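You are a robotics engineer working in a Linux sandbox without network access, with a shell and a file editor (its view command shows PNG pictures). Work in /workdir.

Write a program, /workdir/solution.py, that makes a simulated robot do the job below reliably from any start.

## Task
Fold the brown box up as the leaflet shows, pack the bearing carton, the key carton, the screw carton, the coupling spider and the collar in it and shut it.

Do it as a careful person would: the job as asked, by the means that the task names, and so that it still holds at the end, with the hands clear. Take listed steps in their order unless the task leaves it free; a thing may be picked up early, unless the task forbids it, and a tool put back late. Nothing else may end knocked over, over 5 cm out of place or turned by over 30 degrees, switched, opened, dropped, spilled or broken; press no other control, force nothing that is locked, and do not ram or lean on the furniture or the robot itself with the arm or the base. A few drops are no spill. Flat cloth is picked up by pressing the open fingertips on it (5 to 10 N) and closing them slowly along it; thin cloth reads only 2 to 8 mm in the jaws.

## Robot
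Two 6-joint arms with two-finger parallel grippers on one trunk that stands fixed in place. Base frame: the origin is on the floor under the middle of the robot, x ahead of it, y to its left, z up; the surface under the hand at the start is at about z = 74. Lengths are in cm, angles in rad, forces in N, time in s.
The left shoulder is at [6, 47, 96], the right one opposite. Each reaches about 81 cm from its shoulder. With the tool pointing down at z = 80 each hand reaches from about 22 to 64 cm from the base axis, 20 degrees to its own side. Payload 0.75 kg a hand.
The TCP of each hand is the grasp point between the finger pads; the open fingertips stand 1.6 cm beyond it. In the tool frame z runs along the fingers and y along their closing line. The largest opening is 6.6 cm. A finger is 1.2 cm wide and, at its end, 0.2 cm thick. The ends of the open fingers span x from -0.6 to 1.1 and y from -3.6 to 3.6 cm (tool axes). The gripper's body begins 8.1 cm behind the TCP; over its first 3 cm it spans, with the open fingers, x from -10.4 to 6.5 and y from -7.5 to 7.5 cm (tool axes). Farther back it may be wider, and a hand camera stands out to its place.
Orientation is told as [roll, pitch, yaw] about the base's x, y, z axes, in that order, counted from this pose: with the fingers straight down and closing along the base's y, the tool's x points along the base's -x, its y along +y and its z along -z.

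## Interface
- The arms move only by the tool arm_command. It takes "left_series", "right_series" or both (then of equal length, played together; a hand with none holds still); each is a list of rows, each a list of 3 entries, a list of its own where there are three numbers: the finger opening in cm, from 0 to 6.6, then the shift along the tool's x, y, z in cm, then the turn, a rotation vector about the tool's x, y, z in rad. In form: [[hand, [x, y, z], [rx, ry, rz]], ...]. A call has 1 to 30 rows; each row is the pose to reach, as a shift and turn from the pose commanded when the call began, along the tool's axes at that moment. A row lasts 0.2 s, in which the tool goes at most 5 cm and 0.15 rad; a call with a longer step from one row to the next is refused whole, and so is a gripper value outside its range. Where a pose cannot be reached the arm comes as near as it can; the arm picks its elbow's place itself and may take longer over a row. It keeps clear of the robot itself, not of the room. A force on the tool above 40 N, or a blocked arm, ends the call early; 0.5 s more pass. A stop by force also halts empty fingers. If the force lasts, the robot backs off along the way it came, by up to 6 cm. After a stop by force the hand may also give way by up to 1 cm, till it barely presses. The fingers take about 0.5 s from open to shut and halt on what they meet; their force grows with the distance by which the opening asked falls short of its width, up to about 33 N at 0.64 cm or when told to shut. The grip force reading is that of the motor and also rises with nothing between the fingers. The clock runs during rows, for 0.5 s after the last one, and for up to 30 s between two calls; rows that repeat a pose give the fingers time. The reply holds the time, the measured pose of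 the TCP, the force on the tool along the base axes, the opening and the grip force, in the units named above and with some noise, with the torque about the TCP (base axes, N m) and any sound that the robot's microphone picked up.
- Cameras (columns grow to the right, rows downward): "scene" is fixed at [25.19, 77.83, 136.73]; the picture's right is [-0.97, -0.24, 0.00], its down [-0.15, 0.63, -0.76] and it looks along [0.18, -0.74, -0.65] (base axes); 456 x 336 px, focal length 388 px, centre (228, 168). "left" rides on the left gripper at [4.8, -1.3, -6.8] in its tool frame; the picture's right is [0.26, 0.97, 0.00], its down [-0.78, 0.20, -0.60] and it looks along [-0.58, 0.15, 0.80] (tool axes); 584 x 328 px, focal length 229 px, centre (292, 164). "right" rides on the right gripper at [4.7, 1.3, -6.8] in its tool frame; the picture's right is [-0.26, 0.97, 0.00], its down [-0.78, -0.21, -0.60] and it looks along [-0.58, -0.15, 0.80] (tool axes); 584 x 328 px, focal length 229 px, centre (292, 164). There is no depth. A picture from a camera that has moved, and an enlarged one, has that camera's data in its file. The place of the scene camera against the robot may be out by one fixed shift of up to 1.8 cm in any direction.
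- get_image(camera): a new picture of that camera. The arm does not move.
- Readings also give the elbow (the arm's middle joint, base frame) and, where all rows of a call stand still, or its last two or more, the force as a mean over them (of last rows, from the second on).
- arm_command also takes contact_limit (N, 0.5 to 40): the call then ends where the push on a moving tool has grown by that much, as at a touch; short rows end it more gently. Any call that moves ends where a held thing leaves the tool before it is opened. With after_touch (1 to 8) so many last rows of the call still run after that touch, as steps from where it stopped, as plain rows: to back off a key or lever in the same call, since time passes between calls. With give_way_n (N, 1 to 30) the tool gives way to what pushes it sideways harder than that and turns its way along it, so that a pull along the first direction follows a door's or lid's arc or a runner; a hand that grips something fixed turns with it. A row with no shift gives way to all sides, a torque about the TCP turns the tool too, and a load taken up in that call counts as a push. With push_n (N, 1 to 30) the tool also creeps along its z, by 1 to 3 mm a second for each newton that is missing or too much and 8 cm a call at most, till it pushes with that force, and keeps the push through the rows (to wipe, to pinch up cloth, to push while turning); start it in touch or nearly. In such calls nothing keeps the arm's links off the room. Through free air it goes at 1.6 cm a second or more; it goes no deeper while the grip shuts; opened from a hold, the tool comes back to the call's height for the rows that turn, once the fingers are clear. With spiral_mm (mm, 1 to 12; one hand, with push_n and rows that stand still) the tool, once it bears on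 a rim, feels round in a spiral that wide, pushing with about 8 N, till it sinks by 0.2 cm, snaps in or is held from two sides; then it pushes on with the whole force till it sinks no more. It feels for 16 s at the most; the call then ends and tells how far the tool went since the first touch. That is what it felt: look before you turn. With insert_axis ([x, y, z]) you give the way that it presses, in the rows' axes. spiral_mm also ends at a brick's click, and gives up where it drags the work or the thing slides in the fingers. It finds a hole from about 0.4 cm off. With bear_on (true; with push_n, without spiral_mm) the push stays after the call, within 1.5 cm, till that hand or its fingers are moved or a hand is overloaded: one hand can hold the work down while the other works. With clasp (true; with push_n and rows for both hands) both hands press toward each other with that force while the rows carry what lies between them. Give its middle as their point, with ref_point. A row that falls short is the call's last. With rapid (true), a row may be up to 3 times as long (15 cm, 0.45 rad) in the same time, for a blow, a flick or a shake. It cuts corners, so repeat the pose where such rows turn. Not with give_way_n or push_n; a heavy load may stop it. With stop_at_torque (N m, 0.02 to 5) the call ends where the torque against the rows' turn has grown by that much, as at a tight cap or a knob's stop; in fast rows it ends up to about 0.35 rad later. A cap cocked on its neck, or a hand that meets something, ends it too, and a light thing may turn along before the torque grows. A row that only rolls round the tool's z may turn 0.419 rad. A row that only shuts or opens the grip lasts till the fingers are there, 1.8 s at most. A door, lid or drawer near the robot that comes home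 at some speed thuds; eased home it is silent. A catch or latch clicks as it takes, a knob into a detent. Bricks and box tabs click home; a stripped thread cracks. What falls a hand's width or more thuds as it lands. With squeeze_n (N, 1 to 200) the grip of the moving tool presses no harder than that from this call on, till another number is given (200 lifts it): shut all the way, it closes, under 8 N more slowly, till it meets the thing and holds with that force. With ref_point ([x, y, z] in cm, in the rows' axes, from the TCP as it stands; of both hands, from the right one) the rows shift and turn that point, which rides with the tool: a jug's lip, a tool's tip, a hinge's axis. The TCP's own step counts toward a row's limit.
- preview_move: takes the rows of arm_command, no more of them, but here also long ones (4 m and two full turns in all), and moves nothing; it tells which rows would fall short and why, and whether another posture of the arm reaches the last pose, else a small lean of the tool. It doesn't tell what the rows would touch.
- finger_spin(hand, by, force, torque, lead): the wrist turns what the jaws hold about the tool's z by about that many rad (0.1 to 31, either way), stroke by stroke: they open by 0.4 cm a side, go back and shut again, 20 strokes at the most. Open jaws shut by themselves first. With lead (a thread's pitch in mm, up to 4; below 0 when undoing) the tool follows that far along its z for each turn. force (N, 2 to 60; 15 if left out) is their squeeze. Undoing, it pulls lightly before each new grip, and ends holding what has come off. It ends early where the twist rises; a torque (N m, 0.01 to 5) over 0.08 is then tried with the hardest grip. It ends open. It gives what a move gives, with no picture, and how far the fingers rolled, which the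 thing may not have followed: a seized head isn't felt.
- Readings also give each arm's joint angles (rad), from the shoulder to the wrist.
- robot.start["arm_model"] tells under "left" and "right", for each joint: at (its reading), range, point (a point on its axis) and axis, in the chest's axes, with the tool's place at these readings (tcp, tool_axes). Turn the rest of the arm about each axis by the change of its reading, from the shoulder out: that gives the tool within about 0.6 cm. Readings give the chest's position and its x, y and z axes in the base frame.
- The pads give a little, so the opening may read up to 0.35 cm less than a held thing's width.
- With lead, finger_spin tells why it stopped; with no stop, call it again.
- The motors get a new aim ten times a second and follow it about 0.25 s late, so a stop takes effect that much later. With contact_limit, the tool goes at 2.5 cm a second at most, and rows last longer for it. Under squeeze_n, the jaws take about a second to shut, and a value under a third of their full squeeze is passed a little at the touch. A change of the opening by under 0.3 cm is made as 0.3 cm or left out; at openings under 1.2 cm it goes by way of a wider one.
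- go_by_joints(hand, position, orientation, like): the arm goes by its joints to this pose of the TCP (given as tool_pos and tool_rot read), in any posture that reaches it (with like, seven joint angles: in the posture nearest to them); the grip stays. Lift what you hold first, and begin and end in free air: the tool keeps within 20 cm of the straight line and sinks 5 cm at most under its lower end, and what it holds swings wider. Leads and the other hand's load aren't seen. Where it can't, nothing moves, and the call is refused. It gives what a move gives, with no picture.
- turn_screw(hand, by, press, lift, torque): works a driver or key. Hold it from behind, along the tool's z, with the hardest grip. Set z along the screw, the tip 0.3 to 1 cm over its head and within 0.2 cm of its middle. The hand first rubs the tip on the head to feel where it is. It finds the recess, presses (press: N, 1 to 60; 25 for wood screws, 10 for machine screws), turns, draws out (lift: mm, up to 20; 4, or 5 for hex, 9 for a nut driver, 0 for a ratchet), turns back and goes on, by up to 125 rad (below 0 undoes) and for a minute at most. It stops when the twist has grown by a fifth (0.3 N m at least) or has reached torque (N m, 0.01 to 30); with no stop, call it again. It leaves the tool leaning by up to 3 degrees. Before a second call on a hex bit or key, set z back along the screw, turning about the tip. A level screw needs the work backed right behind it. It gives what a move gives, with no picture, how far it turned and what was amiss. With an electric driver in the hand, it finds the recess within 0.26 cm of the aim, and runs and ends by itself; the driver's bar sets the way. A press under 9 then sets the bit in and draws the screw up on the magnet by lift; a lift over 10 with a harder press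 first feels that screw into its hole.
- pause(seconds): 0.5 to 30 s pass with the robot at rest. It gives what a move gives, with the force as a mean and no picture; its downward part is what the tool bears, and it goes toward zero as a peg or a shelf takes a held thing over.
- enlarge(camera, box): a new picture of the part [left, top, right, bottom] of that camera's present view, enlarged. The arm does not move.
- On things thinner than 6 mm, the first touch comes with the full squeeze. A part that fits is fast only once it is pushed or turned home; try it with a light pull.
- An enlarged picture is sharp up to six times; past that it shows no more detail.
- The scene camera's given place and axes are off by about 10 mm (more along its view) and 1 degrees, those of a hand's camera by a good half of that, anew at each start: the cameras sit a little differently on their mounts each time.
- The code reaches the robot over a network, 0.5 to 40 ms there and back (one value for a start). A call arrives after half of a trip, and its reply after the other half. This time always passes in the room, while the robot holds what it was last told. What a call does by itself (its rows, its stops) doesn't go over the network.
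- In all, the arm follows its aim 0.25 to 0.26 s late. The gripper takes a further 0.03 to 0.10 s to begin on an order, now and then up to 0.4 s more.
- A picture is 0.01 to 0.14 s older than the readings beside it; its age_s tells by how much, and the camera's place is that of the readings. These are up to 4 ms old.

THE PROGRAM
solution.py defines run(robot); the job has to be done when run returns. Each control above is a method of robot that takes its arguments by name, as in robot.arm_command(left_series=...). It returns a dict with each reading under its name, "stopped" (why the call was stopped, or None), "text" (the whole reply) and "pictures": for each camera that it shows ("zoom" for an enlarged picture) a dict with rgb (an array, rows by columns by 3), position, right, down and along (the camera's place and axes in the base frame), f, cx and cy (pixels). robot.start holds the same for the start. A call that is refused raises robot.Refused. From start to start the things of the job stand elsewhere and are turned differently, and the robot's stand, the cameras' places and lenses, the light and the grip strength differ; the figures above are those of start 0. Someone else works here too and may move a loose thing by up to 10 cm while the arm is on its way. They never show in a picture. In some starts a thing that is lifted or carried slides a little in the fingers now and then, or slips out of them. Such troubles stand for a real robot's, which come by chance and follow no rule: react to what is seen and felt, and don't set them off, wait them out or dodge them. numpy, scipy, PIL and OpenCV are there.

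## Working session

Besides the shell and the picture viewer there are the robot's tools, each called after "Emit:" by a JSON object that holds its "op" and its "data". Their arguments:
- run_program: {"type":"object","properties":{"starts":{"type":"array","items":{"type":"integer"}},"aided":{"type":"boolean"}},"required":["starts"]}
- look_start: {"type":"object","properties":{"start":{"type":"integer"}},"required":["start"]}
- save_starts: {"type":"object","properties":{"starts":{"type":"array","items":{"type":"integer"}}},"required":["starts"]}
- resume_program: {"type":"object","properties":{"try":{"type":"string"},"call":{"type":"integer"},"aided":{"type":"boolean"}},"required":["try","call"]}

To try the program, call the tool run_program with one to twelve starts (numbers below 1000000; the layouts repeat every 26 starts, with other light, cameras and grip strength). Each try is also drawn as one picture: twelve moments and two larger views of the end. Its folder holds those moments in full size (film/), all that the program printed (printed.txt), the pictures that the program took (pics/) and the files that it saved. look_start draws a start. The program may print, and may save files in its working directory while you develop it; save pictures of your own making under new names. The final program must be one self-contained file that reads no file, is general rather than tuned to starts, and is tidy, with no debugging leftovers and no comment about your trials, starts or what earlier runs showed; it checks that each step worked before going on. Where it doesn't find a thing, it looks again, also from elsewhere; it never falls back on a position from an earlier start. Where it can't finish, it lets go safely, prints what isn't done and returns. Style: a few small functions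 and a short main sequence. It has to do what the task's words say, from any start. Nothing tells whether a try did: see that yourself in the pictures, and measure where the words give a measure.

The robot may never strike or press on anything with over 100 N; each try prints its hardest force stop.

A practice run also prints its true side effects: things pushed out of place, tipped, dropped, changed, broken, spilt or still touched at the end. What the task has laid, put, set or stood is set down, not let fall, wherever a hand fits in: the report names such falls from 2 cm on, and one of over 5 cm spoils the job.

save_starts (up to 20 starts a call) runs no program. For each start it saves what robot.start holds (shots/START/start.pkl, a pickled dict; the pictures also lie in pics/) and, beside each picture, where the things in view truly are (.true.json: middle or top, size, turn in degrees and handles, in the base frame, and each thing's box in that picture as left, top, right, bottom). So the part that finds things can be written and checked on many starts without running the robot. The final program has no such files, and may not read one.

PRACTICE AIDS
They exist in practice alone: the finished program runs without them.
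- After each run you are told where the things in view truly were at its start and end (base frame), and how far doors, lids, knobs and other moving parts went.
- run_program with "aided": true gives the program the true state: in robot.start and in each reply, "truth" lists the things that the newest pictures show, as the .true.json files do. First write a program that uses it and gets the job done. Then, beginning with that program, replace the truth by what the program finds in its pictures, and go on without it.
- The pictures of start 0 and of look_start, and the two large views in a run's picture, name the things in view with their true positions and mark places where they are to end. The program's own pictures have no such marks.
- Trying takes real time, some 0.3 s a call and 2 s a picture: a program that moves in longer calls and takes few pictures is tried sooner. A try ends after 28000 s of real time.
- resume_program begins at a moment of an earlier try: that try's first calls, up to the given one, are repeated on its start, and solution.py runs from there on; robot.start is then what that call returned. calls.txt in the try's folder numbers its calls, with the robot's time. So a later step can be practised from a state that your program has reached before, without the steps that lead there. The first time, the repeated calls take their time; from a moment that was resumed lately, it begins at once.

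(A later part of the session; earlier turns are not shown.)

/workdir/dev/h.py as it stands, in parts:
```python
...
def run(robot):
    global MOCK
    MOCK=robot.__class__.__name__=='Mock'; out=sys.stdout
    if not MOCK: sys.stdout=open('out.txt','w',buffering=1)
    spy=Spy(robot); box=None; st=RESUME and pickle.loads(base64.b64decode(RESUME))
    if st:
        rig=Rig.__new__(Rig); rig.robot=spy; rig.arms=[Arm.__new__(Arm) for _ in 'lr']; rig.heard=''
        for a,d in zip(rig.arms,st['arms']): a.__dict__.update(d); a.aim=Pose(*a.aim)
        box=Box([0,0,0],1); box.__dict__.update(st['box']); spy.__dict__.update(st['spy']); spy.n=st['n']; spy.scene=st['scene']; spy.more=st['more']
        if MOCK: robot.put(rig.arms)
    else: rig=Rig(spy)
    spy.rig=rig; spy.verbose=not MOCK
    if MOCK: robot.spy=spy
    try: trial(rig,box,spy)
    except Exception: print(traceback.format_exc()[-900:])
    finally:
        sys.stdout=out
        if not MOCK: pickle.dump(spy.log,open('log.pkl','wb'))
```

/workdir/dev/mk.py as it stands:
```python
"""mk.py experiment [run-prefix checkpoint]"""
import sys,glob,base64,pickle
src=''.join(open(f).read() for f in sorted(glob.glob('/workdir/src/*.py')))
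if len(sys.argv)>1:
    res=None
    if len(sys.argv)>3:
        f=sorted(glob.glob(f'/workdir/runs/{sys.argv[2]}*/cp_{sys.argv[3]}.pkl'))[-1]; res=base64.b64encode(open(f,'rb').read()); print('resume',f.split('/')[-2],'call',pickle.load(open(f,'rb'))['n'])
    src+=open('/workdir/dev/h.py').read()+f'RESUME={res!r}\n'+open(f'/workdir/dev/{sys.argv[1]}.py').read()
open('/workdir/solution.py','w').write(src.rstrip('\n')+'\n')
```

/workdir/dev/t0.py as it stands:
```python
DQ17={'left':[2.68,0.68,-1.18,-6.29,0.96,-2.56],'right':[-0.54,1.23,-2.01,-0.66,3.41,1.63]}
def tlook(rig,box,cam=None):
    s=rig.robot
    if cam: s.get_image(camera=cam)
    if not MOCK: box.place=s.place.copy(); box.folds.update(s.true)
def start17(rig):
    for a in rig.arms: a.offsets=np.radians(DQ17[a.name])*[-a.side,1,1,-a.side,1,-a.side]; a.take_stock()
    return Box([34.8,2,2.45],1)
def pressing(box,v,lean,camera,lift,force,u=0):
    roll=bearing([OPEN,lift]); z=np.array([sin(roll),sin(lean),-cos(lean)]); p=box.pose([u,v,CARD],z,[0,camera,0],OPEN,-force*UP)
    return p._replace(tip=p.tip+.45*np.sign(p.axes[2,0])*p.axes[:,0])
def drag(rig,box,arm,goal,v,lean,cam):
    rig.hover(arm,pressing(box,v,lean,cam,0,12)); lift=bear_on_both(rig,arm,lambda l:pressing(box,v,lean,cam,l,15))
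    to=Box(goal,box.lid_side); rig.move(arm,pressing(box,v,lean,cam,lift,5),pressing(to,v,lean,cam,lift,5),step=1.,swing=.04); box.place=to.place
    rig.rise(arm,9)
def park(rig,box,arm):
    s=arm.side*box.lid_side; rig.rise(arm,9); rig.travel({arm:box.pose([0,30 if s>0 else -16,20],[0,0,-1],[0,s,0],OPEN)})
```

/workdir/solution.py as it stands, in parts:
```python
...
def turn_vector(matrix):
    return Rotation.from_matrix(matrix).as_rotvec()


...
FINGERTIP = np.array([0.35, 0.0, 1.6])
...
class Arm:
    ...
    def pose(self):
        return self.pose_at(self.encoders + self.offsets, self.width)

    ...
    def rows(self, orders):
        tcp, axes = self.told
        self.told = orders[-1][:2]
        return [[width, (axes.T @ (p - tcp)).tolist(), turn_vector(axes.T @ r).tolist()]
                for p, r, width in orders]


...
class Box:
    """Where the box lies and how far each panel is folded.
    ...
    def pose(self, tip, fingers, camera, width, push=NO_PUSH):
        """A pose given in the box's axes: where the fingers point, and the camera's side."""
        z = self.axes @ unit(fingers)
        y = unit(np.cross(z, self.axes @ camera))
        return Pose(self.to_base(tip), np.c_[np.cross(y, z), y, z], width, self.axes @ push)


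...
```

```bash
cd /workdir
sed -i 's/except Exception: print(traceback.format_exc()\[-900:\])/except Failed as e: print("FAILED",e,[f.name for f in traceback.extract_tb(e.__traceback__)])\n    except Exception: print(traceback.format_exc()[-700:])/' dev/h.py
cat dev/t0.py > dev/t2.py; cat >> dev/t2.py <<'E'
def trial(rig,box,spy):
    import re
    back,front=rig.arms
    def scan(arm,tag,f,xs):
        tcp,axes=arm.told; rows=[]
        for x in xs:
            p=f(x); t=p.tip-p.axes@FINGERTIP
            rows.append([p.width,(axes.T@(t-tcp)).tolist(),turn_vector(axes.T@p.axes).tolist()])
        r=spy.preview_move(**{arm.name+'_series':rows}); m=re.search(r'row (\d+)',r['text'])
        print(arm.name,tag,xs[int(m.group(1))-1] if m else None, r['text'][:330] if tag[:3]=='z0 ' else '')
    def P(x,y,z,fingers,cam,w=6.6): return Box([x,y,0],1).pose([0,0,z],fingers,cam,w)
    xs=np.arange(36,21.4,-.5)
    for z in(0,-2,2,4,6): scan(front,f'z{z} rail x',lambda x:P(x,-10,z,[0,0,-1],[0,-1,0]),xs)
    scan(front,'closed',lambda x:P(x,-10,0,[0,0,-1],[0,-1,0],0),xs)
    scan(front,'y-25',lambda x:P(x,-25,0,[0,0,-1],[0,-1,0]),xs)
    scan(front,'pitch10',lambda x:P(x,-10,0,[0,.18,-1],[0,-1,0]),xs)
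    scan(front,'pitch-10',lambda x:P(x,-10,0,[0,-.18,-1],[0,-1,0]),xs)
    scan(front,'pitch30',lambda x:P(x,-10,0,[0,.58,-1],[0,-1,0]),xs)
    scan(front,'roll in 10',lambda x:P(x,-10,0,[-.18,0,-1],[0,-1,0]),xs)
    scan(front,'rail y',lambda x:P(x,-10,0,[0,0,-1],[-1,0,0]),xs)
    scan(front,'rail y z4',lambda x:P(x,-10,4,[0,0,-1],[-1,0,0]),xs)
    scan(front,'45',lambda x:P(x,-10,0,[0,0,-1],[-1,-1,0]),xs)
    scan(front,'-25',lambda x:P(x,-10,0,[0,0,-1],[.45,-1,0]),xs)
    scan(back,'z rail x',lambda x:P(x,15,0,[0,0,-1],[0,1,0]),xs)
    ys=np.arange(20,-9.5,-1.)
    print(front.pose())
    scan(back,'hands',lambda y:P(33.3,y,23.3,[0,0,-1],[-1,0,0]),ys)
    scan(back,'hands bracket',lambda y:P(33.3,y,23.3,[0,0,-1],[0,1,0]),ys)
E
python dev/mk.py t2
```

```text
(no output)
```

Emit:
{"op": "run_program", "data": {"starts": [17], "aided": true}}

```text
start 17: the program ran to its end; ended at 1 s after 18 calls; force stops 0; side effects: none; picture: runs/024_start17/film.png
truly, at the start (base frame, cm): brown box middle [34.8, 2.0, 74.1], turned 2.0 degrees; bearing carton middle [59.6, 17.3, 74.9], turned -93.0 degrees; brown box inside top [34.8, 2.2, 74.3], turned 2.0 degrees; key carton middle [54.4, 9.2, 74.9], turned -106.0 degrees; screw carton middle [57.0, -0.6, 75.0], turned 59.0 degrees; coupling spider middle [59.1, -12.1, 74.8], turned 162.0 degrees; collar middle [57.5, -25.2, 74.8], turned -1.0 degrees; brown box inner wall middle [35.5, -14.5, 74.1], turned to 0.0 degrees (shut 90.0, open 0.0); brown box wall top middle [35.4, -11.8, 74.1], turned to -0.0 degrees (shut 90.0, open 0.0); brown box front wall middle [35.2, -9.0, 74.1], turned to -0.0 degrees (shut 90.0, open 0.0); brown box left front ear middle [24.7, -9.7, 74.1], turned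 to -0.0 degrees (shut 90.0, open 0.0); brown box lid middle [33.8, 23.6, 74.1], turned to 0.0 degrees (shut 90.0, open 0.0); brown box back wall middle [34.3, 13.1, 74.1], turned to -0.0 degrees (shut 90.0, open 0.0); brown box right front ear middle [45.8, -8.7, 74.1], turned to -0.0 degrees (shut 90.0, open 0.0); brown box right lid wing middle [43.4, 24.4, 74.1], turned to 0.0 degrees (shut 90.0, open 0.0); brown box right back ear middle [44.8, 13.5, 74.1], turned to 0.0 degrees (shut 90.0, open 0.0)
truly, at the end (base frame, cm): brown box middle [34.8, 2.0, 74.1], turned 2.0 degrees; bearing carton middle [59.6, 17.3, 74.9], turned -93.0 degrees; brown box inside top [34.8, 2.2, 74.3], turned 2.0 degrees; key carton middle [54.4, 9.2, 74.9], turned -106.0 degrees; screw carton middle [57.0, -0.6, 75.0], turned 59.0 degrees; coupling spider middle [59.1, -12.1, 74.8], turned 162.0 degrees; collar middle [57.5, -25.2, 74.8], turned -1.0 degrees; brown box inner wall middle [35.5, -14.5, 74.1], turned to 0.0 degrees (shut 90.0, open 0.0); brown box wall top middle [35.4, -11.8, 74.1], turned to -0.0 degrees (shut 90.0, open 0.0); brown box front wall middle [35.2, -9.0, 74.1], turned to -0.0 degrees (shut 90.0, open 0.0); brown box left front ear middle [24.7, -9.7, 74.1], turned to -0.0 degrees (shut 90.0, open 0.0); brown box lid middle [33.8, 23.6, 74.1], turned to 0.0 degrees (shut 90.0, open 0.0); brown box back wall middle [34.3, 13.1, 74.1], turned to -0.0 degrees (shut 90.0, open 0.0); brown box right front ear middle [45.8, -8.7, 74.1], turned to -0.0 degrees (shut 90.0, open 0.0); brown box right lid wing middle [43.4, 24.4, 74.1], turned to 0.0 degrees (shut 90.0, open 0.0); brown box right back ear middle [44.8, 13.5, 74.1], turned to 0.0 degrees (shut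 90.0, open 0.0)
truly, parts that move: brown box inner wall turns from 90 (shut) to 0 (open) degrees: 0 at the start, 0 to 0 on the way, 0 at the end; brown box wall top turns from 90 (shut) to 0 (open) degrees: -0 at the start, -0 to -0 on the way, -0 at the end; brown box front wall turns from 90 (shut) to 0 (open) degrees: -0 at the start, -0 to -0 on the way, -0 at the end; brown box left front ear turns from 90 (shut) to 0 (open) degrees: -0 at the start, -0 to -0 on the way, -0 at the end; brown box lid turns from 90 (shut) to 0 (open) degrees: 0 at the start, 0 to 0 on the way, 0 at the end; brown box back wall turns from 90 (shut) to 0 (open) degrees: -0 at the start, -0 to -0 on the way, -0 at the end; brown box right front ear turns from 90 (shut) to 0 (open) degrees: -0 at the start, -0 to -0 on the way, -0 at the end; brown box right lid wing turns from 90 (shut) to 0 (open) degrees: 0 at the start, 0 to 0 on the way, 0 at the end
```

```bash
cd /workdir; cat $(ls -d runs/* | tail -1)/out.txt
```

```text
right z0 rail x 24.0 right hand would fall short: row 25, 26, 27, 28, 29, 30 (row 25: the arm would meet the robot's body; short by 0.7 cm and 0.0 rad; no clear posture reaches the last pose from here; it does with the tool turned by [0.0, 0.524, 0.017] rad about the base axes)
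right z-2 rail x 24.5 
right z2 rail x 23.0 
right z4 rail x 22.5 
right z6 rail x 21.5 
right closed 24.0 
right y-25 24.5 
right pitch10 24.5 
right pitch-10 24.5 
right pitch30 24.5 
right roll in 10 21.5 
right rail y 22.0 
right rail y z4 None 
right 45 23.0 
right -25 24.5 
left z rail x 24.5 
Pose(tip=array([ 32.45, -12.88,  97.72]), axes=array([[-1.  , -0.  , -0.01],
       [-0.  ,  1.  , -0.02],
       [ 0.01, -0.02, -1.  ]]), width=6.61, push=array([0., 0., 0.]))
left hands -2.0 
left hands bracket -1.0 
```

```bash
cd /workdir; ls; ls src dev runs; wc -l src/* dev/*.py
```

```text
dev
pics
runs
shots
solution.py
src
start0
view
dev:
an.py
e1.py
e2.py
e3.py
e4.py
e5.py
e6.py
e7.py
e8.py
e9.py
geo.py
h.py
kin.py
lib0.py
mk.py
mock.py
show.py
t0.py
t1.py
t2.py

runs:
003_start2
004_start2
005_start9
006_start17
006_start3
006_start9
007_start17
008_start17
009_start17
010_start17
011_start17
012_start17
013_start17
014_start17
015_start17
016_start17
017_start17
018_start17
019_start17
020_start17
021_start17
022_start17
023_start17
024_start17

src:
10_arms.py
20_box.py
40_crease.py
  235 src/10_arms.py
   70 src/20_box.py
   94 src/40_crease.py
   68 dev/an.py
   17 dev/e1.py
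   15 dev/e2.py
   12 dev/e3.py
   21 dev/e4.py
   28 dev/e5.py
   27 dev/e6.py
   44 dev/e7.py
   24 dev/e8.py
   50 dev/e9.py
   58 dev/geo.py
   65 dev/h.py
   16 dev/kin.py
  205 dev/lib0.py
    9 dev/mk.py
   36 dev/mock.py
   12 dev/show.py
   17 dev/t0.py
   37 dev/t1.py
   45 dev/t2.py
 1205 total
```

```bash
cd /workdir; cat src/10_arms.py
```

```text
"""Folds a roll-end mailer from its flat blank, packs five parts in it and shuts it.

Lengths are in cm and forces in N. Joint angles are in rad; folds and leans are in degrees.
"""
from collections import namedtuple

import cv2
import numpy as np
from scipy import ndimage
from scipy.optimize import least_squares
from scipy.spatial import cKDTree
from scipy.spatial.transform import Rotation

TABLE = 74.0
OPEN = 6.6
UP = np.array([0.0, 0.0, 1.0])
NO_PUSH = np.zeros(3)


class Failed(Exception):
    """A step did not work."""


class Blocked(Failed):
    """A move was stopped or cannot be reached."""


def sin(degrees):
    return np.sin(np.radians(degrees))


def cos(degrees):
    return np.cos(np.radians(degrees))


def bearing(vector):
    return np.degrees(np.arctan2(vector[1], vector[0]))


def unit(vector):
    return np.asarray(vector, float) / np.linalg.norm(vector)


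def turn(vector):
    return cv2.Rodrigues(np.asarray(vector, float))[0]


def turn_vector(matrix):
    return Rotation.from_matrix(matrix).as_rotvec()


def about_y(angle):
    return turn([0, angle, 0])


def about_z(angle):
    return turn([0, 0, angle])


# ---------------------------------------------------------------------------------------- arms

UPPER_ARM, ELBOW_BEND, FOREARM, HAND = 30.585, 0.196, 30.0, 19.97
FINGERTIP = np.array([0.35, 0.0, 1.6])
JOINT_MIN = np.array([-3.05, -1.81, 0.27, -2.95, 0.1, -3.0])
JOINT_MAX = np.array([3.05, 1.19, 3.1, 2.95, 2.1, 3.0])
JOINT_SAG = np.array([0, 9, -2, 0, 3, 0]) / 1000
JOINT_FRICTION = np.array([3, 12, 8, 6, 2, 7]) / 1250
JOINT_STIFFNESS = np.array([130, 200, 210, 45, 100, 30]) * 100.0

# The point between the fingertips, the tool's axes, the opening and the force to exert.
Pose = namedtuple('Pose', 'tip axes width push', defaults=[NO_PUSH])


def shifted(pose, shift):
    return Pose(pose.tip + shift, pose.axes, pose.width)


class Arm:
    """Kinematics of one arm, its calibration and what it was last told."""

    def __init__(self, name, reading):
        self.name = name
        self.side = 1 if name == 'left' else -1
        self.shoulder = np.array([6.0, 47.0 * self.side, 96.0])
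        self.offsets = np.zeros(6)
        self.mount = np.zeros(6)
        self.read(reading)
        self.take_stock()

    def read(self, reading):
        signs = np.array([-self.side, 1, 1, -self.side, 1, -self.side])
        self.encoders = np.delete(reading[self.name + '_joint angles'], 2) * signs
        self.width = reading[self.name + '_width']
        self.grip = reading[self.name + '_finger_force']
        self.force = np.array(reading[self.name + '_ft_force'])
        self.torque = np.array(reading[self.name + '_wrist_torque'])
        axes = Rotation.from_euler('xyz', reading[self.name + '_tool_rot']).as_matrix()
        self.reported = np.array(reading[self.name + '_tool_pos']), axes * [-1, 1, -1]

    def take_stock(self):
        """Goes on from the measured pose, as the robot does at the start and after a stop."""
        self.told = self.reported
        self.aim = self.pose()
        self.slack = np.zeros(6)

    def chain(self, q):
        """The TCP, the tool's axes, and a point and an axis for each joint."""
        waist = about_z(q[0])
        fore = waist @ about_y(q[1] + q[2])
        rolled = fore @ about_z(q[3])
        axes = rolled @ about_y(q[4]) @ about_z(q[5])
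        elbow = self.shoulder + UPPER_ARM * (waist @ about_y(q[1] + ELBOW_BEND))[:, 2]
        wrist = elbow + FOREARM * fore[:, 2]
        points = np.array([self.shoulder, self.shoulder, elbow, wrist, wrist, wrist])
        lines = np.array([UP, waist[:, 1], waist[:, 1], fore[:, 2], rolled[:, 1], axes[:, 2]])
        return wrist + HAND * axes[:, 2], axes, points, lines

    def pose_at(self, q, width):
        tcp, axes = self.chain(q)[:2]
        return Pose(tcp + axes @ FINGERTIP, axes, width)

    def pose(self):
        return self.pose_at(self.encoders + self.offsets, self.width)

    def joints(self, pose):
        wrist = pose.tip - pose.axes @ (FINGERTIP + HAND * UP) - self.shoulder
        span = (wrist @ wrist - UPPER_ARM ** 2 - FOREARM ** 2) / (2 * UPPER_ARM * FOREARM)
        elbow = np.arccos(np.clip(span, -1, 1))
        lift = (np.arctan2(np.hypot(*wrist[:2]), wrist[2])
                - np.arctan2(FOREARM * np.sin(elbow), UPPER_ARM + FOREARM * np.cos(elbow)))
        waist = np.arctan2(wrist[1], wrist[0])
        rest = (about_z(waist) @ about_y(lift + elbow)).T @ pose.axes
        return np.array([waist, lift - ELBOW_BEND, elbow + ELBOW_BEND,
                         np.arctan2(rest[1, 2], rest[0, 2]), np.arccos(np.clip(rest[2, 2], -1, 1)),
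                         np.arctan2(rest[2, 1], -rest[2, 0])])

    def reaches(self, pose, margin=0.0):
        q = self.joints(pose) - self.offsets
        bent = q[2] + self.offsets[2] > JOINT_MIN[2]
        return bent and (q > JOINT_MIN + margin).all() and (q < JOINT_MAX - margin).all()

    def straight(self, poses, step, swing):
        """Small steps along straight lines through the poses."""
        steps, a = [], self.aim
        for b in poses:
            twist = turn_vector(a.axes.T @ b.axes)
            count = int(max(np.linalg.norm(b.tip - a.tip) / step, np.linalg.norm(twist) / swing)) + 1
            for t in np.arange(1, count + 1) / count:
                steps.append(Pose(a.tip + t * (b.tip - a.tip), a.axes @ turn(t * twist),
                                  a.width + t * (b.width - a.width), a.push + t * (b.push - a.push)))
            a = b
        return steps

    def by_joints(self, pose):
        """Small steps to the pose along a straight line of the joint angles."""
        a, b = self.joints(self.aim), self.joints(pose)
        count = int(max(np.abs(b - a).max() / 0.1, np.linalg.norm(pose.tip - self.aim.tip) / 3)) + 1
        return [self.pose_at(a + t * (b - a), pose.width) for t in np.arange(1, count + 1) / count]

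    def orders(self, steps):
        """What to tell the robot for these steps, allowing for offsets, friction and give."""
        orders, (tcp, axes), before = [], self.told, self.joints(self.aim)
        for pose in steps:
            q = self.joints(pose)
            self.slack = np.clip(self.slack + (q - before) / 0.004, -1, 1)
            points, lines = self.chain(q)[2:]
            give = np.cross(lines, pose.tip - points) @ pose.push / JOINT_STIFFNESS
            goal = self.chain(q - self.offsets - JOINT_SAG + JOINT_FRICTION * self.slack + give)
            shift, twist = goal[0] - tcp, turn_vector(axes.T @ goal[1])
            count = int(max(np.linalg.norm(shift) / 4.9, np.linalg.norm(twist) / 0.148)) + 1
            orders += [(tcp + t * shift, axes @ turn(t * twist), float(np.clip(pose.width, 0, OPEN)))
                       for t in np.arange(1, count + 1) / count]
            tcp, axes, before, self.aim = goal[0], goal[1], q, pose
        return orders

    def rows(self, orders):
        tcp, axes = self.told
        self.told = orders[-1][:2]
        return [[width, (axes.T @ (p - tcp)).tolist(), turn_vector(axes.T @ r).tolist()]
                for p, r, width in orders]


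class Rig:
    """Both arms, moved by poses of their fingertips."""

    def __init__(self, robot):
        self.robot = robot
        self.arms = [Arm(name, robot.start) for name in ('left', 'right')]
        self.heard = ''

    def take(self, reading):
        for arm in self.arms:
            arm.read(reading)
        self.heard += reading['text']

    def play(self, paths, wait=1, **options):
        self.heard = ''
        orders = {arm: arm.orders(steps) for arm, steps in paths.items()}
        count = max(map(len, orders.values())) + wait
        for series in orders.values():
            series += series[-1:] * (count - len(series))
        for first in range(0, count, 30):
            rows = {arm.name + '_series': arm.rows(series[first:first + 30])
                    for arm, series in orders.items()}
            reply = self.robot.arm_command(**rows, **options)
            self.take(reply)
            if reply['stopped'] or 'out of reach' in reply['text']:
                for arm in paths:
                    arm.take_stock()
                raise Blocked(reply['stopped'] or 'a pose was out of reach')

    def move(self, arm, *poses, step=2.0, swing=0.08, **options):
        """Takes one hand through the poses along straight lines."""
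        steps = arm.straight(poses, step, swing)
        if not all(map(arm.reaches, poses)):
            raise Blocked(f'the {arm.name} hand cannot reach that far')
        self.play({arm: steps}, **options)

    def travel(self, goals):
        """Takes the hands through free air."""
        if not all(arm.reaches(pose) for arm, pose in goals.items()):
            raise Blocked('a hand cannot reach that far')
        self.play({arm: arm.by_joints(pose) for arm, pose in goals.items()})

    def rise(self, arm, height):
        """Lifts the fingertips to at least this height above the table."""
        missing = TABLE + height - arm.aim.tip[2]
        if missing > 0.5:
            self.move(arm, shifted(arm.aim, missing * UP), step=3.0)

    def hover(self, arm, pose, height=9.0):
        """Brings the hand over a pose, at this height above the table."""
        self.rise(arm, height)
        self.travel({arm: shifted(pose, (TABLE + height - pose.tip[2]) * UP)})
```

```bash
cd /workdir; cat src/20_box.py src/40_crease.py
```

```text
# ----------------------------------------------------------------------------------------- box

CARD = 0.3
Panel = namedtuple('Panel', 'parent pivot axis outline')


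def both_halves(half):
    return half + [(-u, v) for u, v in half[::-1]]


def cutting_plan():
    """The flat blank. u runs away from the robot, v from the floor's middle toward the lid."""
    plan = {
        'floor': Panel(None, (0, 0), (0, 0), both_halves([(8.18, -8.65), (8.18, 8.65)])),
        'front wall': Panel('floor', (0, -8.65), (-1, 0), both_halves([(8.3, -13.46), (8.3, -8.65)])),
        'wall top': Panel('front wall', (0, -13.46), (-1, 0),
                          both_halves([(7.93, -14.12), (7.93, -13.46)])),
        'inner wall': Panel('wall top', (0, -14.12), (-1, 0), both_halves(
            [(2.72, -18.5), (2.95, -18.8), (6.0, -18.8), (6.27, -18.5), (7.56, -18.5), (7.93, -14.12)])),
        'back wall': Panel('floor', (0, 8.65), (1, 0), both_halves([(8.18, 8.65), (8.18, 13.45)])),
        'lid': Panel('back wall', (0, 13.45), (1, 0), both_halves([(7.82, 13.45), (7.82, 29.75)])),
        'flap': Panel('lid', (0, 29.75), (1, 0), both_halves([(7.3, 29.75), (6.1, 33.72)])),
    }
    paired = {
        'side': ('floor', (8.15, 0), (0, -1), [(8.15, -8.32), (13, -8.32), (13, 8.32), (8.15, 8.32)]),
        'front ear': ('{} side', (0, -8.32), (-1, 0),
                      [(8.54, -8.32), (8.54, -14.13), (11.8, -14.13), (12.8, -12.13), (12.8, -8.32)]),
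        'back ear': ('{} side', (0, 8.32), (1, 0),
                     [(12.8, 8.32), (12.8, 11.88), (11.8, 13.85), (8.55, 13.85), (8.55, 8.32)]),
        'wing': ('lid', (7.7, 0), (0, -1), [(7.7, 14.08), (8.6, 14.3), (9.25, 14.7), (10.18, 15.66),
                                            (10.97, 16.9), (11.8, 18.47), (11.8, 27.55), (7.7, 29.1)]),
    }
    for where, s in (('far', 1), ('near', -1)):
        for name, (parent, pivot, axis, outline) in paired.items():
            plan[f'{where} {name}'] = Panel(parent.format(where), (s * pivot[0], pivot[1]),
                                            (axis[0], s * axis[1]), [(s * u, v) for u, v in outline[::s]])
    return plan


PANELS = cutting_plan()


class Box:
    """Where the box lies and how far each panel is folded.

    The lid may point to either side; v is mirrored with it, so one plan serves for both.
    """

    def __init__(self, place, lid_side):
        self.place = np.array(place, float)
        self.lid_side = lid_side
        self.folds = dict.fromkeys(PANELS, 0.0)

    @property
    def axes(self):
        return about_z(np.radians(self.place[2])) * [1, self.lid_side, 1]

    def to_base(self, points):
        return np.asarray(points, float) @ self.axes.T + [*self.place[:2], TABLE]

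    def from_base(self, points):
        return (points - self.to_base([0, 0, 0])) @ self.axes

    def pose(self, tip, fingers, camera, width, push=NO_PUSH):
        """A pose given in the box's axes: where the fingers point, and the camera's side."""
        z = self.axes @ unit(fingers)
        y = unit(np.cross(z, self.axes @ camera))
        return Pose(self.to_base(tip), np.c_[np.cross(y, z), y, z], width, self.axes @ push)


# ------------------------------------------------------------------------------------ creasing

PRESS = 22.0


def bear_on_both(rig, arm, pose_for):
    """Rocks the pressing hand until its load passes from the first fingertip to the second.

    pose_for(lift) has the first fingertip raised by that much; the lift found is returned.
    """
    lift = -0.24
    rocking = unit(turn_vector(pose_for(0.5).axes @ pose_for(0).axes.T))
    rig.move(arm, shifted(pose_for(lift), UP), shifted(pose_for(lift), 0), pose_for(lift))
    while arm.torque @ rocking > 0.15 and lift < 0.4:
        lift += 0.05
        rig.move(arm, pose_for(lift))
    return lift


class Crease:
    """Folds one panel with one hand: one finger pins the card down, the other works the panel.

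    Points are (outward from the hinge, up from the table).
    """

    def __init__(self, rig, box, arm, name, hinge, outward, length, camera):
        self.rig, self.box, self.arm, self.name, self.length = rig, box, arm, name, length
        self.hinge, self.outward, self.camera = (np.array([*v, 0.0]) for v in (hinge, outward, camera))

    def outside(self, fold, radius):
        """A point on the panel's outer face."""
        return (radius * np.array([cos(fold), sin(fold)])
                + CARD / 2 * np.array([sin(fold), 1 - cos(fold)]))

    def pose(self, inset, roll, width, press=PRESS, told=None):
        """The pinning fingertip stands inset from the hinge and the hand is rolled over it."""
        across = cos(roll) * self.outward + sin(roll) * UP
        square = sin(roll) * self.outward - cos(roll) * UP
        fingers = cos(CORNER) * square - sin(CORNER) * self.camera
        camera = cos(CORNER) * self.camera + sin(CORNER) * square
        tip = self.hinge - inset * self.outward + CARD * UP + width / 2 * across - 0.45 * camera
        return self.box.pose(tip, fingers, camera, width if told is None else told, -press * UP)

    def touching(self, inset, fold, radius, **how):
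        """The pose that has the working fingertip on the panel."""
        span = self.outside(fold, radius) - [-inset, CARD]
        return self.pose(inset, bearing(span), np.linalg.norm(span), **how)

    def let_go(self, inset, roll):
        self.rig.move(self.arm, self.pose(inset, roll, OPEN, 12), self.pose(inset, 5, OPEN, 12),
                      shifted(self.pose(inset, 5, OPEN), 1.9 * UP), squeeze_n=200)

    def pick_up(self):
        """Pinches the edge of the flat panel and rolls it off the table."""
        inset = OPEN - self.length - 0.55

        def standing(lift, width=OPEN, told=None):
            return self.pose(inset, bearing([OPEN, lift - CARD]), width, told=told)

        self.rig.hover(self.arm, standing(0))
        lift = bear_on_both(self.rig, self.arm, standing)
        self.rig.move(self.arm, standing(lift, inset + self.length, 3.8), squeeze_n=12, wait=4)
        self.rig.move(self.arm, *[self.touching(inset, fold, self.length, told=3.8)
                                  for fold in range(4, 62, 4)], swing=0.06)
        self.let_go(inset, 35)

    def roll_up(self, most):
        """Takes the raised edge on the finger's face and rolls it on, over the top if it gets there."""
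        fold = self.box.folds[self.name]
        edge = self.outside(fold, self.length)
        inset, depth = min(OPEN - edge[0] - 0.45, self.length + 0.4), edge[1] - CARD
        poses, roll = [], 0.0
        while roll < 45 and fold - roll < 86:
            fold += 5
            span = self.outside(fold, self.length) - [-inset, CARD]
            if roll < 20 or (roll < 34 and inset < 3.5) or fold - roll < 55:
                roll = bearing(span) - np.degrees(np.arcsin(min(1, depth / np.linalg.norm(span))))
            width = span @ [cos(roll), sin(roll)]
            poses.append(self.pose(inset, roll, width - 0.15, told=width - 0.6))
        if fold - roll > 55:
            radius = inset * sin(roll) + 0.2
            clear = 180 if inset > self.length else 90 + roll + np.degrees(
                np.arcsin(inset * cos(roll) / self.length))
            poses += [self.touching(inset, f, radius) for f in np.linspace(roll + 95, min(most, clear), 8)]
        start = self.pose(inset, 1, OPEN)
        self.rig.hover(self.arm, start)
        self.rig.move(self.arm, shifted(start, UP), shifted(start, 0), start)
        self.rig.move(self.arm, poses[0], poses[0], *poses, swing=0.06, squeeze_n=12, wait=2)
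        self.let_go(inset, min(roll, 30))


CORNER = 10.0
```

```bash
cd /workdir; cat dev/h.py dev/t0.py dev/t1.py dev/mk.py
```

```text
# ================= dev harness =================
import sys, pickle, base64, traceback, time, inspect
np.set_printoptions(precision=2, suppress=True, linewidth=200)
def F(v,n=1): return ' '.join(f'%.{n}f'%a for a in v)
SHORT={'front wall':'fw','wall top':'wt','inner wall':'iw','back wall':'bw','lid':'lid','flap':'flap','far side':'fs','near side':'ns','far front ear':'ffe','near front ear':'nfe','far back ear':'fbe','near back ear':'nbe','far wing':'fwg','near wing':'nwg'}
class Spy:
    def __init__(s,robot):
        s.r=robot; s.start=robot.start; s.n=0; s.true={}; s.place=None; s.side=1; s.things={}; s.shown={}; s.fresh=set(); s.verbose=True; s.rig=None; s.log=[]; s.tilt=0
        s.scene=robot.start.get('pictures',{}).get('scene'); s.note(robot.start)
    def note(s,r):
        th={t['name']:t for t in r.get('truth',[])}; s.things.update(th); s.fresh=set()
        if 'brown box' in th:
            b=th['brown box']; c=np.array(b['centre']); num=0; s.tilt=b['tilt']
            for n,d in(('back wall',8.65j),('front wall',-8.65j),('left side',-8.15),('right side',8.15)):
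                if 'brown box '+n in th: num+=complex(*(np.array(th['brown box '+n]['pivot'])-c)[:2])*np.conj(d)
            y=np.degrees(np.angle(num)) if num else b['yaw']; s.side=1 if abs(y)<90 else -1
            s.place=np.array([c[0],c[1],(y+90)%180-90]); s.fresh.add('floor')
        for k,t in th.items():
            if k.startswith('brown box ') and 'now' in t:
                k=k[10:].replace('lid wing','wing').replace('lid flap','flap').replace('right','far' if s.side>0 else 'near').replace('left','near' if s.side>0 else 'far'); s.true[k]=t['now']; s.fresh.add(k)
    def news(s):
        o=[f'{SHORT[k]}={v:.0f}' for k,v in s.true.items() if abs(v-s.shown.get(k,0))>1.9]
        s.shown.update({k:v for k,v in s.true.items() if abs(v-s.shown.get(k,0))>1.9})
        if s.place is not None and np.abs((s.place-s.shown.get('place',0))*[1,1,.3]).max()>.25: s.shown['place']=s.place; o.append('@'+F(s.place))
        if s.tilt>1: o.append(f'tilt{s.tilt}')
        return ' '.join(o)
    def __getattr__(s,name):
        def call(**k):
            r=getattr(s.r,name)(**k); s.n+=1; s.note(r)
            if name=='arm_command':
                st=[f for f in inspect.stack(0)[1:] if f.function not in('play','move','travel')][0]; o=[]
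                for a in s.rig.arms:
                    a.read(r)
                    if a.name+'_series' in k: o.append(f"{a.name[0]} e[{F(a.pose().tip-a.aim.tip)}] F[{F(a.force,0)}] w{a.width:.2f} g{a.grip:.0f}")
                extra=[l[:150] for l in r['text'].split('\n') if not l.startswith(('clock','left_','right_','chest','left joints','right joints','stops so far'))]
                s.log.append((s.n,st.function,[tuple(a.pose()) for a in s.rig.arms],dict(s.true),s.place,s.side))
                if s.verbose and (st.function not in('hover','rise','bear_on_both') or extra): print(s.n,st.function,*o,s.news(),*extra)
            return r
        return call
    def zoom(s,P,half=16):
        p=s.scene;d=np.array(P)-p['position'];z=d@p['along'];x=(d@p['right'])/z*p['f']+p['cx'];y=(d@p['down'])/z*p['f']+p['cy'];k=half/z*p['f']
        return s.enlarge(camera='scene',box=[max(0,int(x-k*1.357)),max(0,int(y-k)),min(456,int(x+k*1.357)),min(336,int(y+k))])
def checkpoint(rig,box,tag,**more):
    s=rig.robot; print('CHECKPOINT',tag,s.n)
    if not MOCK: pickle.dump(dict(n=s.n,arms=[{k:(tuple(v) if k=='aim' else v) for k,v in a.__dict__.items()} for a in rig.arms],box=box.__dict__,more=more,spy={k:s.__dict__[k] for k in('true','place','side','shown','things')},scene={k:v for k,v in s.scene.items() if k!='rgb'}),open(f'cp_{tag}.pkl','wb'))
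def run(robot):
    global MOCK
    MOCK=robot.__class__.__name__=='Mock'; out=sys.stdout
    if not MOCK: sys.stdout=open('out.txt','w',buffering=1)
    spy=Spy(robot); box=None; st=RESUME and pickle.loads(base64.b64decode(RESUME))
    if st:
        rig=Rig.__new__(Rig); rig.robot=spy; rig.arms=[Arm.__new__(Arm) for _ in 'lr']; rig.heard=''
        for a,d in zip(rig.arms,st['arms']): a.__dict__.update(d); a.aim=Pose(*a.aim)
        box=Box([0,0,0],1); box.__dict__.update(st['box']); spy.__dict__.update(st['spy']); spy.n=st['n']; spy.scene=st['scene']; spy.more=st['more']
        if MOCK: robot.put(rig.arms)
    else: rig=Rig(spy)
    spy.rig=rig; spy.verbose=not MOCK
    if MOCK: robot.spy=spy
    try: trial(rig,box,spy)
    except Failed as e: print("FAILED",e,[f.name for f in traceback.extract_tb(e.__traceback__)])
    except Exception: print(traceback.format_exc()[-700:])
    finally:
        sys.stdout=out
        if not MOCK: pickle.dump(spy.log,open('log.pkl','wb'))
DQ17={'left':[2.68,0.68,-1.18,-6.29,0.96,-2.56],'right':[-0.54,1.23,-2.01,-0.66,3.41,1.63]}
def tlook(rig,box,cam=None):
    s=rig.robot
    if cam: s.get_image(camera=cam)
    if not MOCK: box.place=s.place.copy(); box.folds.update(s.true)
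def start17(rig):
    for a in rig.arms: a.offsets=np.radians(DQ17[a.name])*[-a.side,1,1,-a.side,1,-a.side]; a.take_stock()
    return Box([34.8,2,2.45],1)
def pressing(box,v,lean,camera,lift,force,u=0):
    roll=bearing([OPEN,lift]); z=np.array([sin(roll),sin(lean),-cos(lean)]); p=box.pose([u,v,CARD],z,[0,camera,0],OPEN,-force*UP)
    return p._replace(tip=p.tip+.45*np.sign(p.axes[2,0])*p.axes[:,0])
def drag(rig,box,arm,goal,v,lean,cam):
    rig.hover(arm,pressing(box,v,lean,cam,0,12)); lift=bear_on_both(rig,arm,lambda l:pressing(box,v,lean,cam,l,15))
    to=Box(goal,box.lid_side); rig.move(arm,pressing(box,v,lean,cam,lift,5),pressing(to,v,lean,cam,lift,5),step=1.,swing=.04); box.place=to.place
    rig.rise(arm,9)
def park(rig,box,arm):
    s=arm.side*box.lid_side; rig.rise(arm,9); rig.travel({arm:box.pose([0,30 if s>0 else -16,20],[0,0,-1],[0,s,0],OPEN)})
DQ17={'left':[2.68,0.68,-1.18,-6.29,0.96,-2.56],'right':[-0.54,1.23,-2.01,-0.66,3.41,1.63]}
def tlook(rig,box,cam=None):
    s=rig.robot
    if cam: s.get_image(camera=cam)
    if not MOCK: box.place=s.place.copy(); box.folds.update(s.true)
def start17(rig):
    for a in rig.arms: a.offsets=np.radians(DQ17[a.name])*[-a.side,1,1,-a.side,1,-a.side]; a.take_stock()
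    return Box([34.8,2,2.45],1)
def pressing(box,v,lean,camera,lift,force,u=0):
    roll=bearing([OPEN,lift]); z=np.array([sin(roll),sin(lean),-cos(lean)]); p=box.pose([u,v,CARD],z,[0,camera,0],OPEN,-force*UP)
    return p._replace(tip=p.tip+.45*np.sign(p.axes[2,0])*p.axes[:,0])
def drag(rig,box,arm,goal,v,lean,cam):
    rig.hover(arm,pressing(box,v,lean,cam,0,12)); lift=bear_on_both(rig,arm,lambda l:pressing(box,v,lean,cam,l,15))
    to=Box(goal,box.lid_side); rig.move(arm,pressing(box,v,lean,cam,lift,5),pressing(to,v,lean,cam,lift,5),step=1.,swing=.04); box.place=to.place
    rig.rise(arm,9)
def park(rig,box,arm):
    s=arm.side*box.lid_side; rig.rise(arm,9); rig.travel({arm:box.pose([0,30 if s>0 else -16,20],[0,0,-1],[0,s,0],OPEN)})
def trial(rig,box,spy):
    box=start17(rig); back,front=rig.arms
    park(rig,box,back)
    drag(rig,box,front,[34,-10,0],-4,12,-1); tlook(rig,box,"right")
    def fold(arm,name,hinge,out,L,cam,least,most=180):
        c=Crease(rig,box,arm,name,hinge,out,L,cam); print(name)
        for i in range(5):
            rig.hover(arm,c.pose(1,0,OPEN)); tlook(rig,box,arm.name if i==0 else None); f=box.folds[name]
            if f>=least: break
            c.pick_up() if f<6 else c.roll_up(most)
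            box.folds[name]=28 if f<6 else 72 if f<60 else 95
    fold(front,'inner wall',(0,-14.12),(0,-1),4.38,(-1,0),12)
    fold(front,'far side',(8.15,-1),(1,0),4.85,(0,-1),85,165)
    drag(rig,box,front,[38,-10,0],-2,10,-1); tlook(rig,box)
    fold(front,'near side',(-8.15,-1),(-1,0),4.85,(0,-1),85,165)
    park(rig,box,front); checkpoint(rig,box,'sides')
    fold(back,'flap',(0,29.75),(0,1),3.97,(-1,0),90)
    fold(back,'far wing',(7.7,22),(1,0),4.1,(0,1),90)
    fold(back,'near wing',(-7.7,22),(-1,0),4.1,(0,1),90)
    park(rig,box,back); checkpoint(rig,box,'wings'); spy.get_image(camera='left'); spy.get_image(camera='right')
"""mk.py experiment [run-prefix checkpoint]"""
import sys,glob,base64,pickle
src=''.join(open(f).read() for f in sorted(glob.glob('/workdir/src/*.py')))
if len(sys.argv)>1:
    res=None
    if len(sys.argv)>3:
        f=sorted(glob.glob(f'/workdir/runs/{sys.argv[2]}*/cp_{sys.argv[3]}.pkl'))[-1]; res=base64.b64encode(open(f,'rb').read()); print('resume',f.split('/')[-2],'call',pickle.load(open(f,'rb'))['n'])
    src+=open('/workdir/dev/h.py').read()+f'RESUME={res!r}\n'+open(f'/workdir/dev/{sys.argv[1]}.py').read()
open('/workdir/solution.py','w').write(src.rstrip('\n')+'\n')
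```

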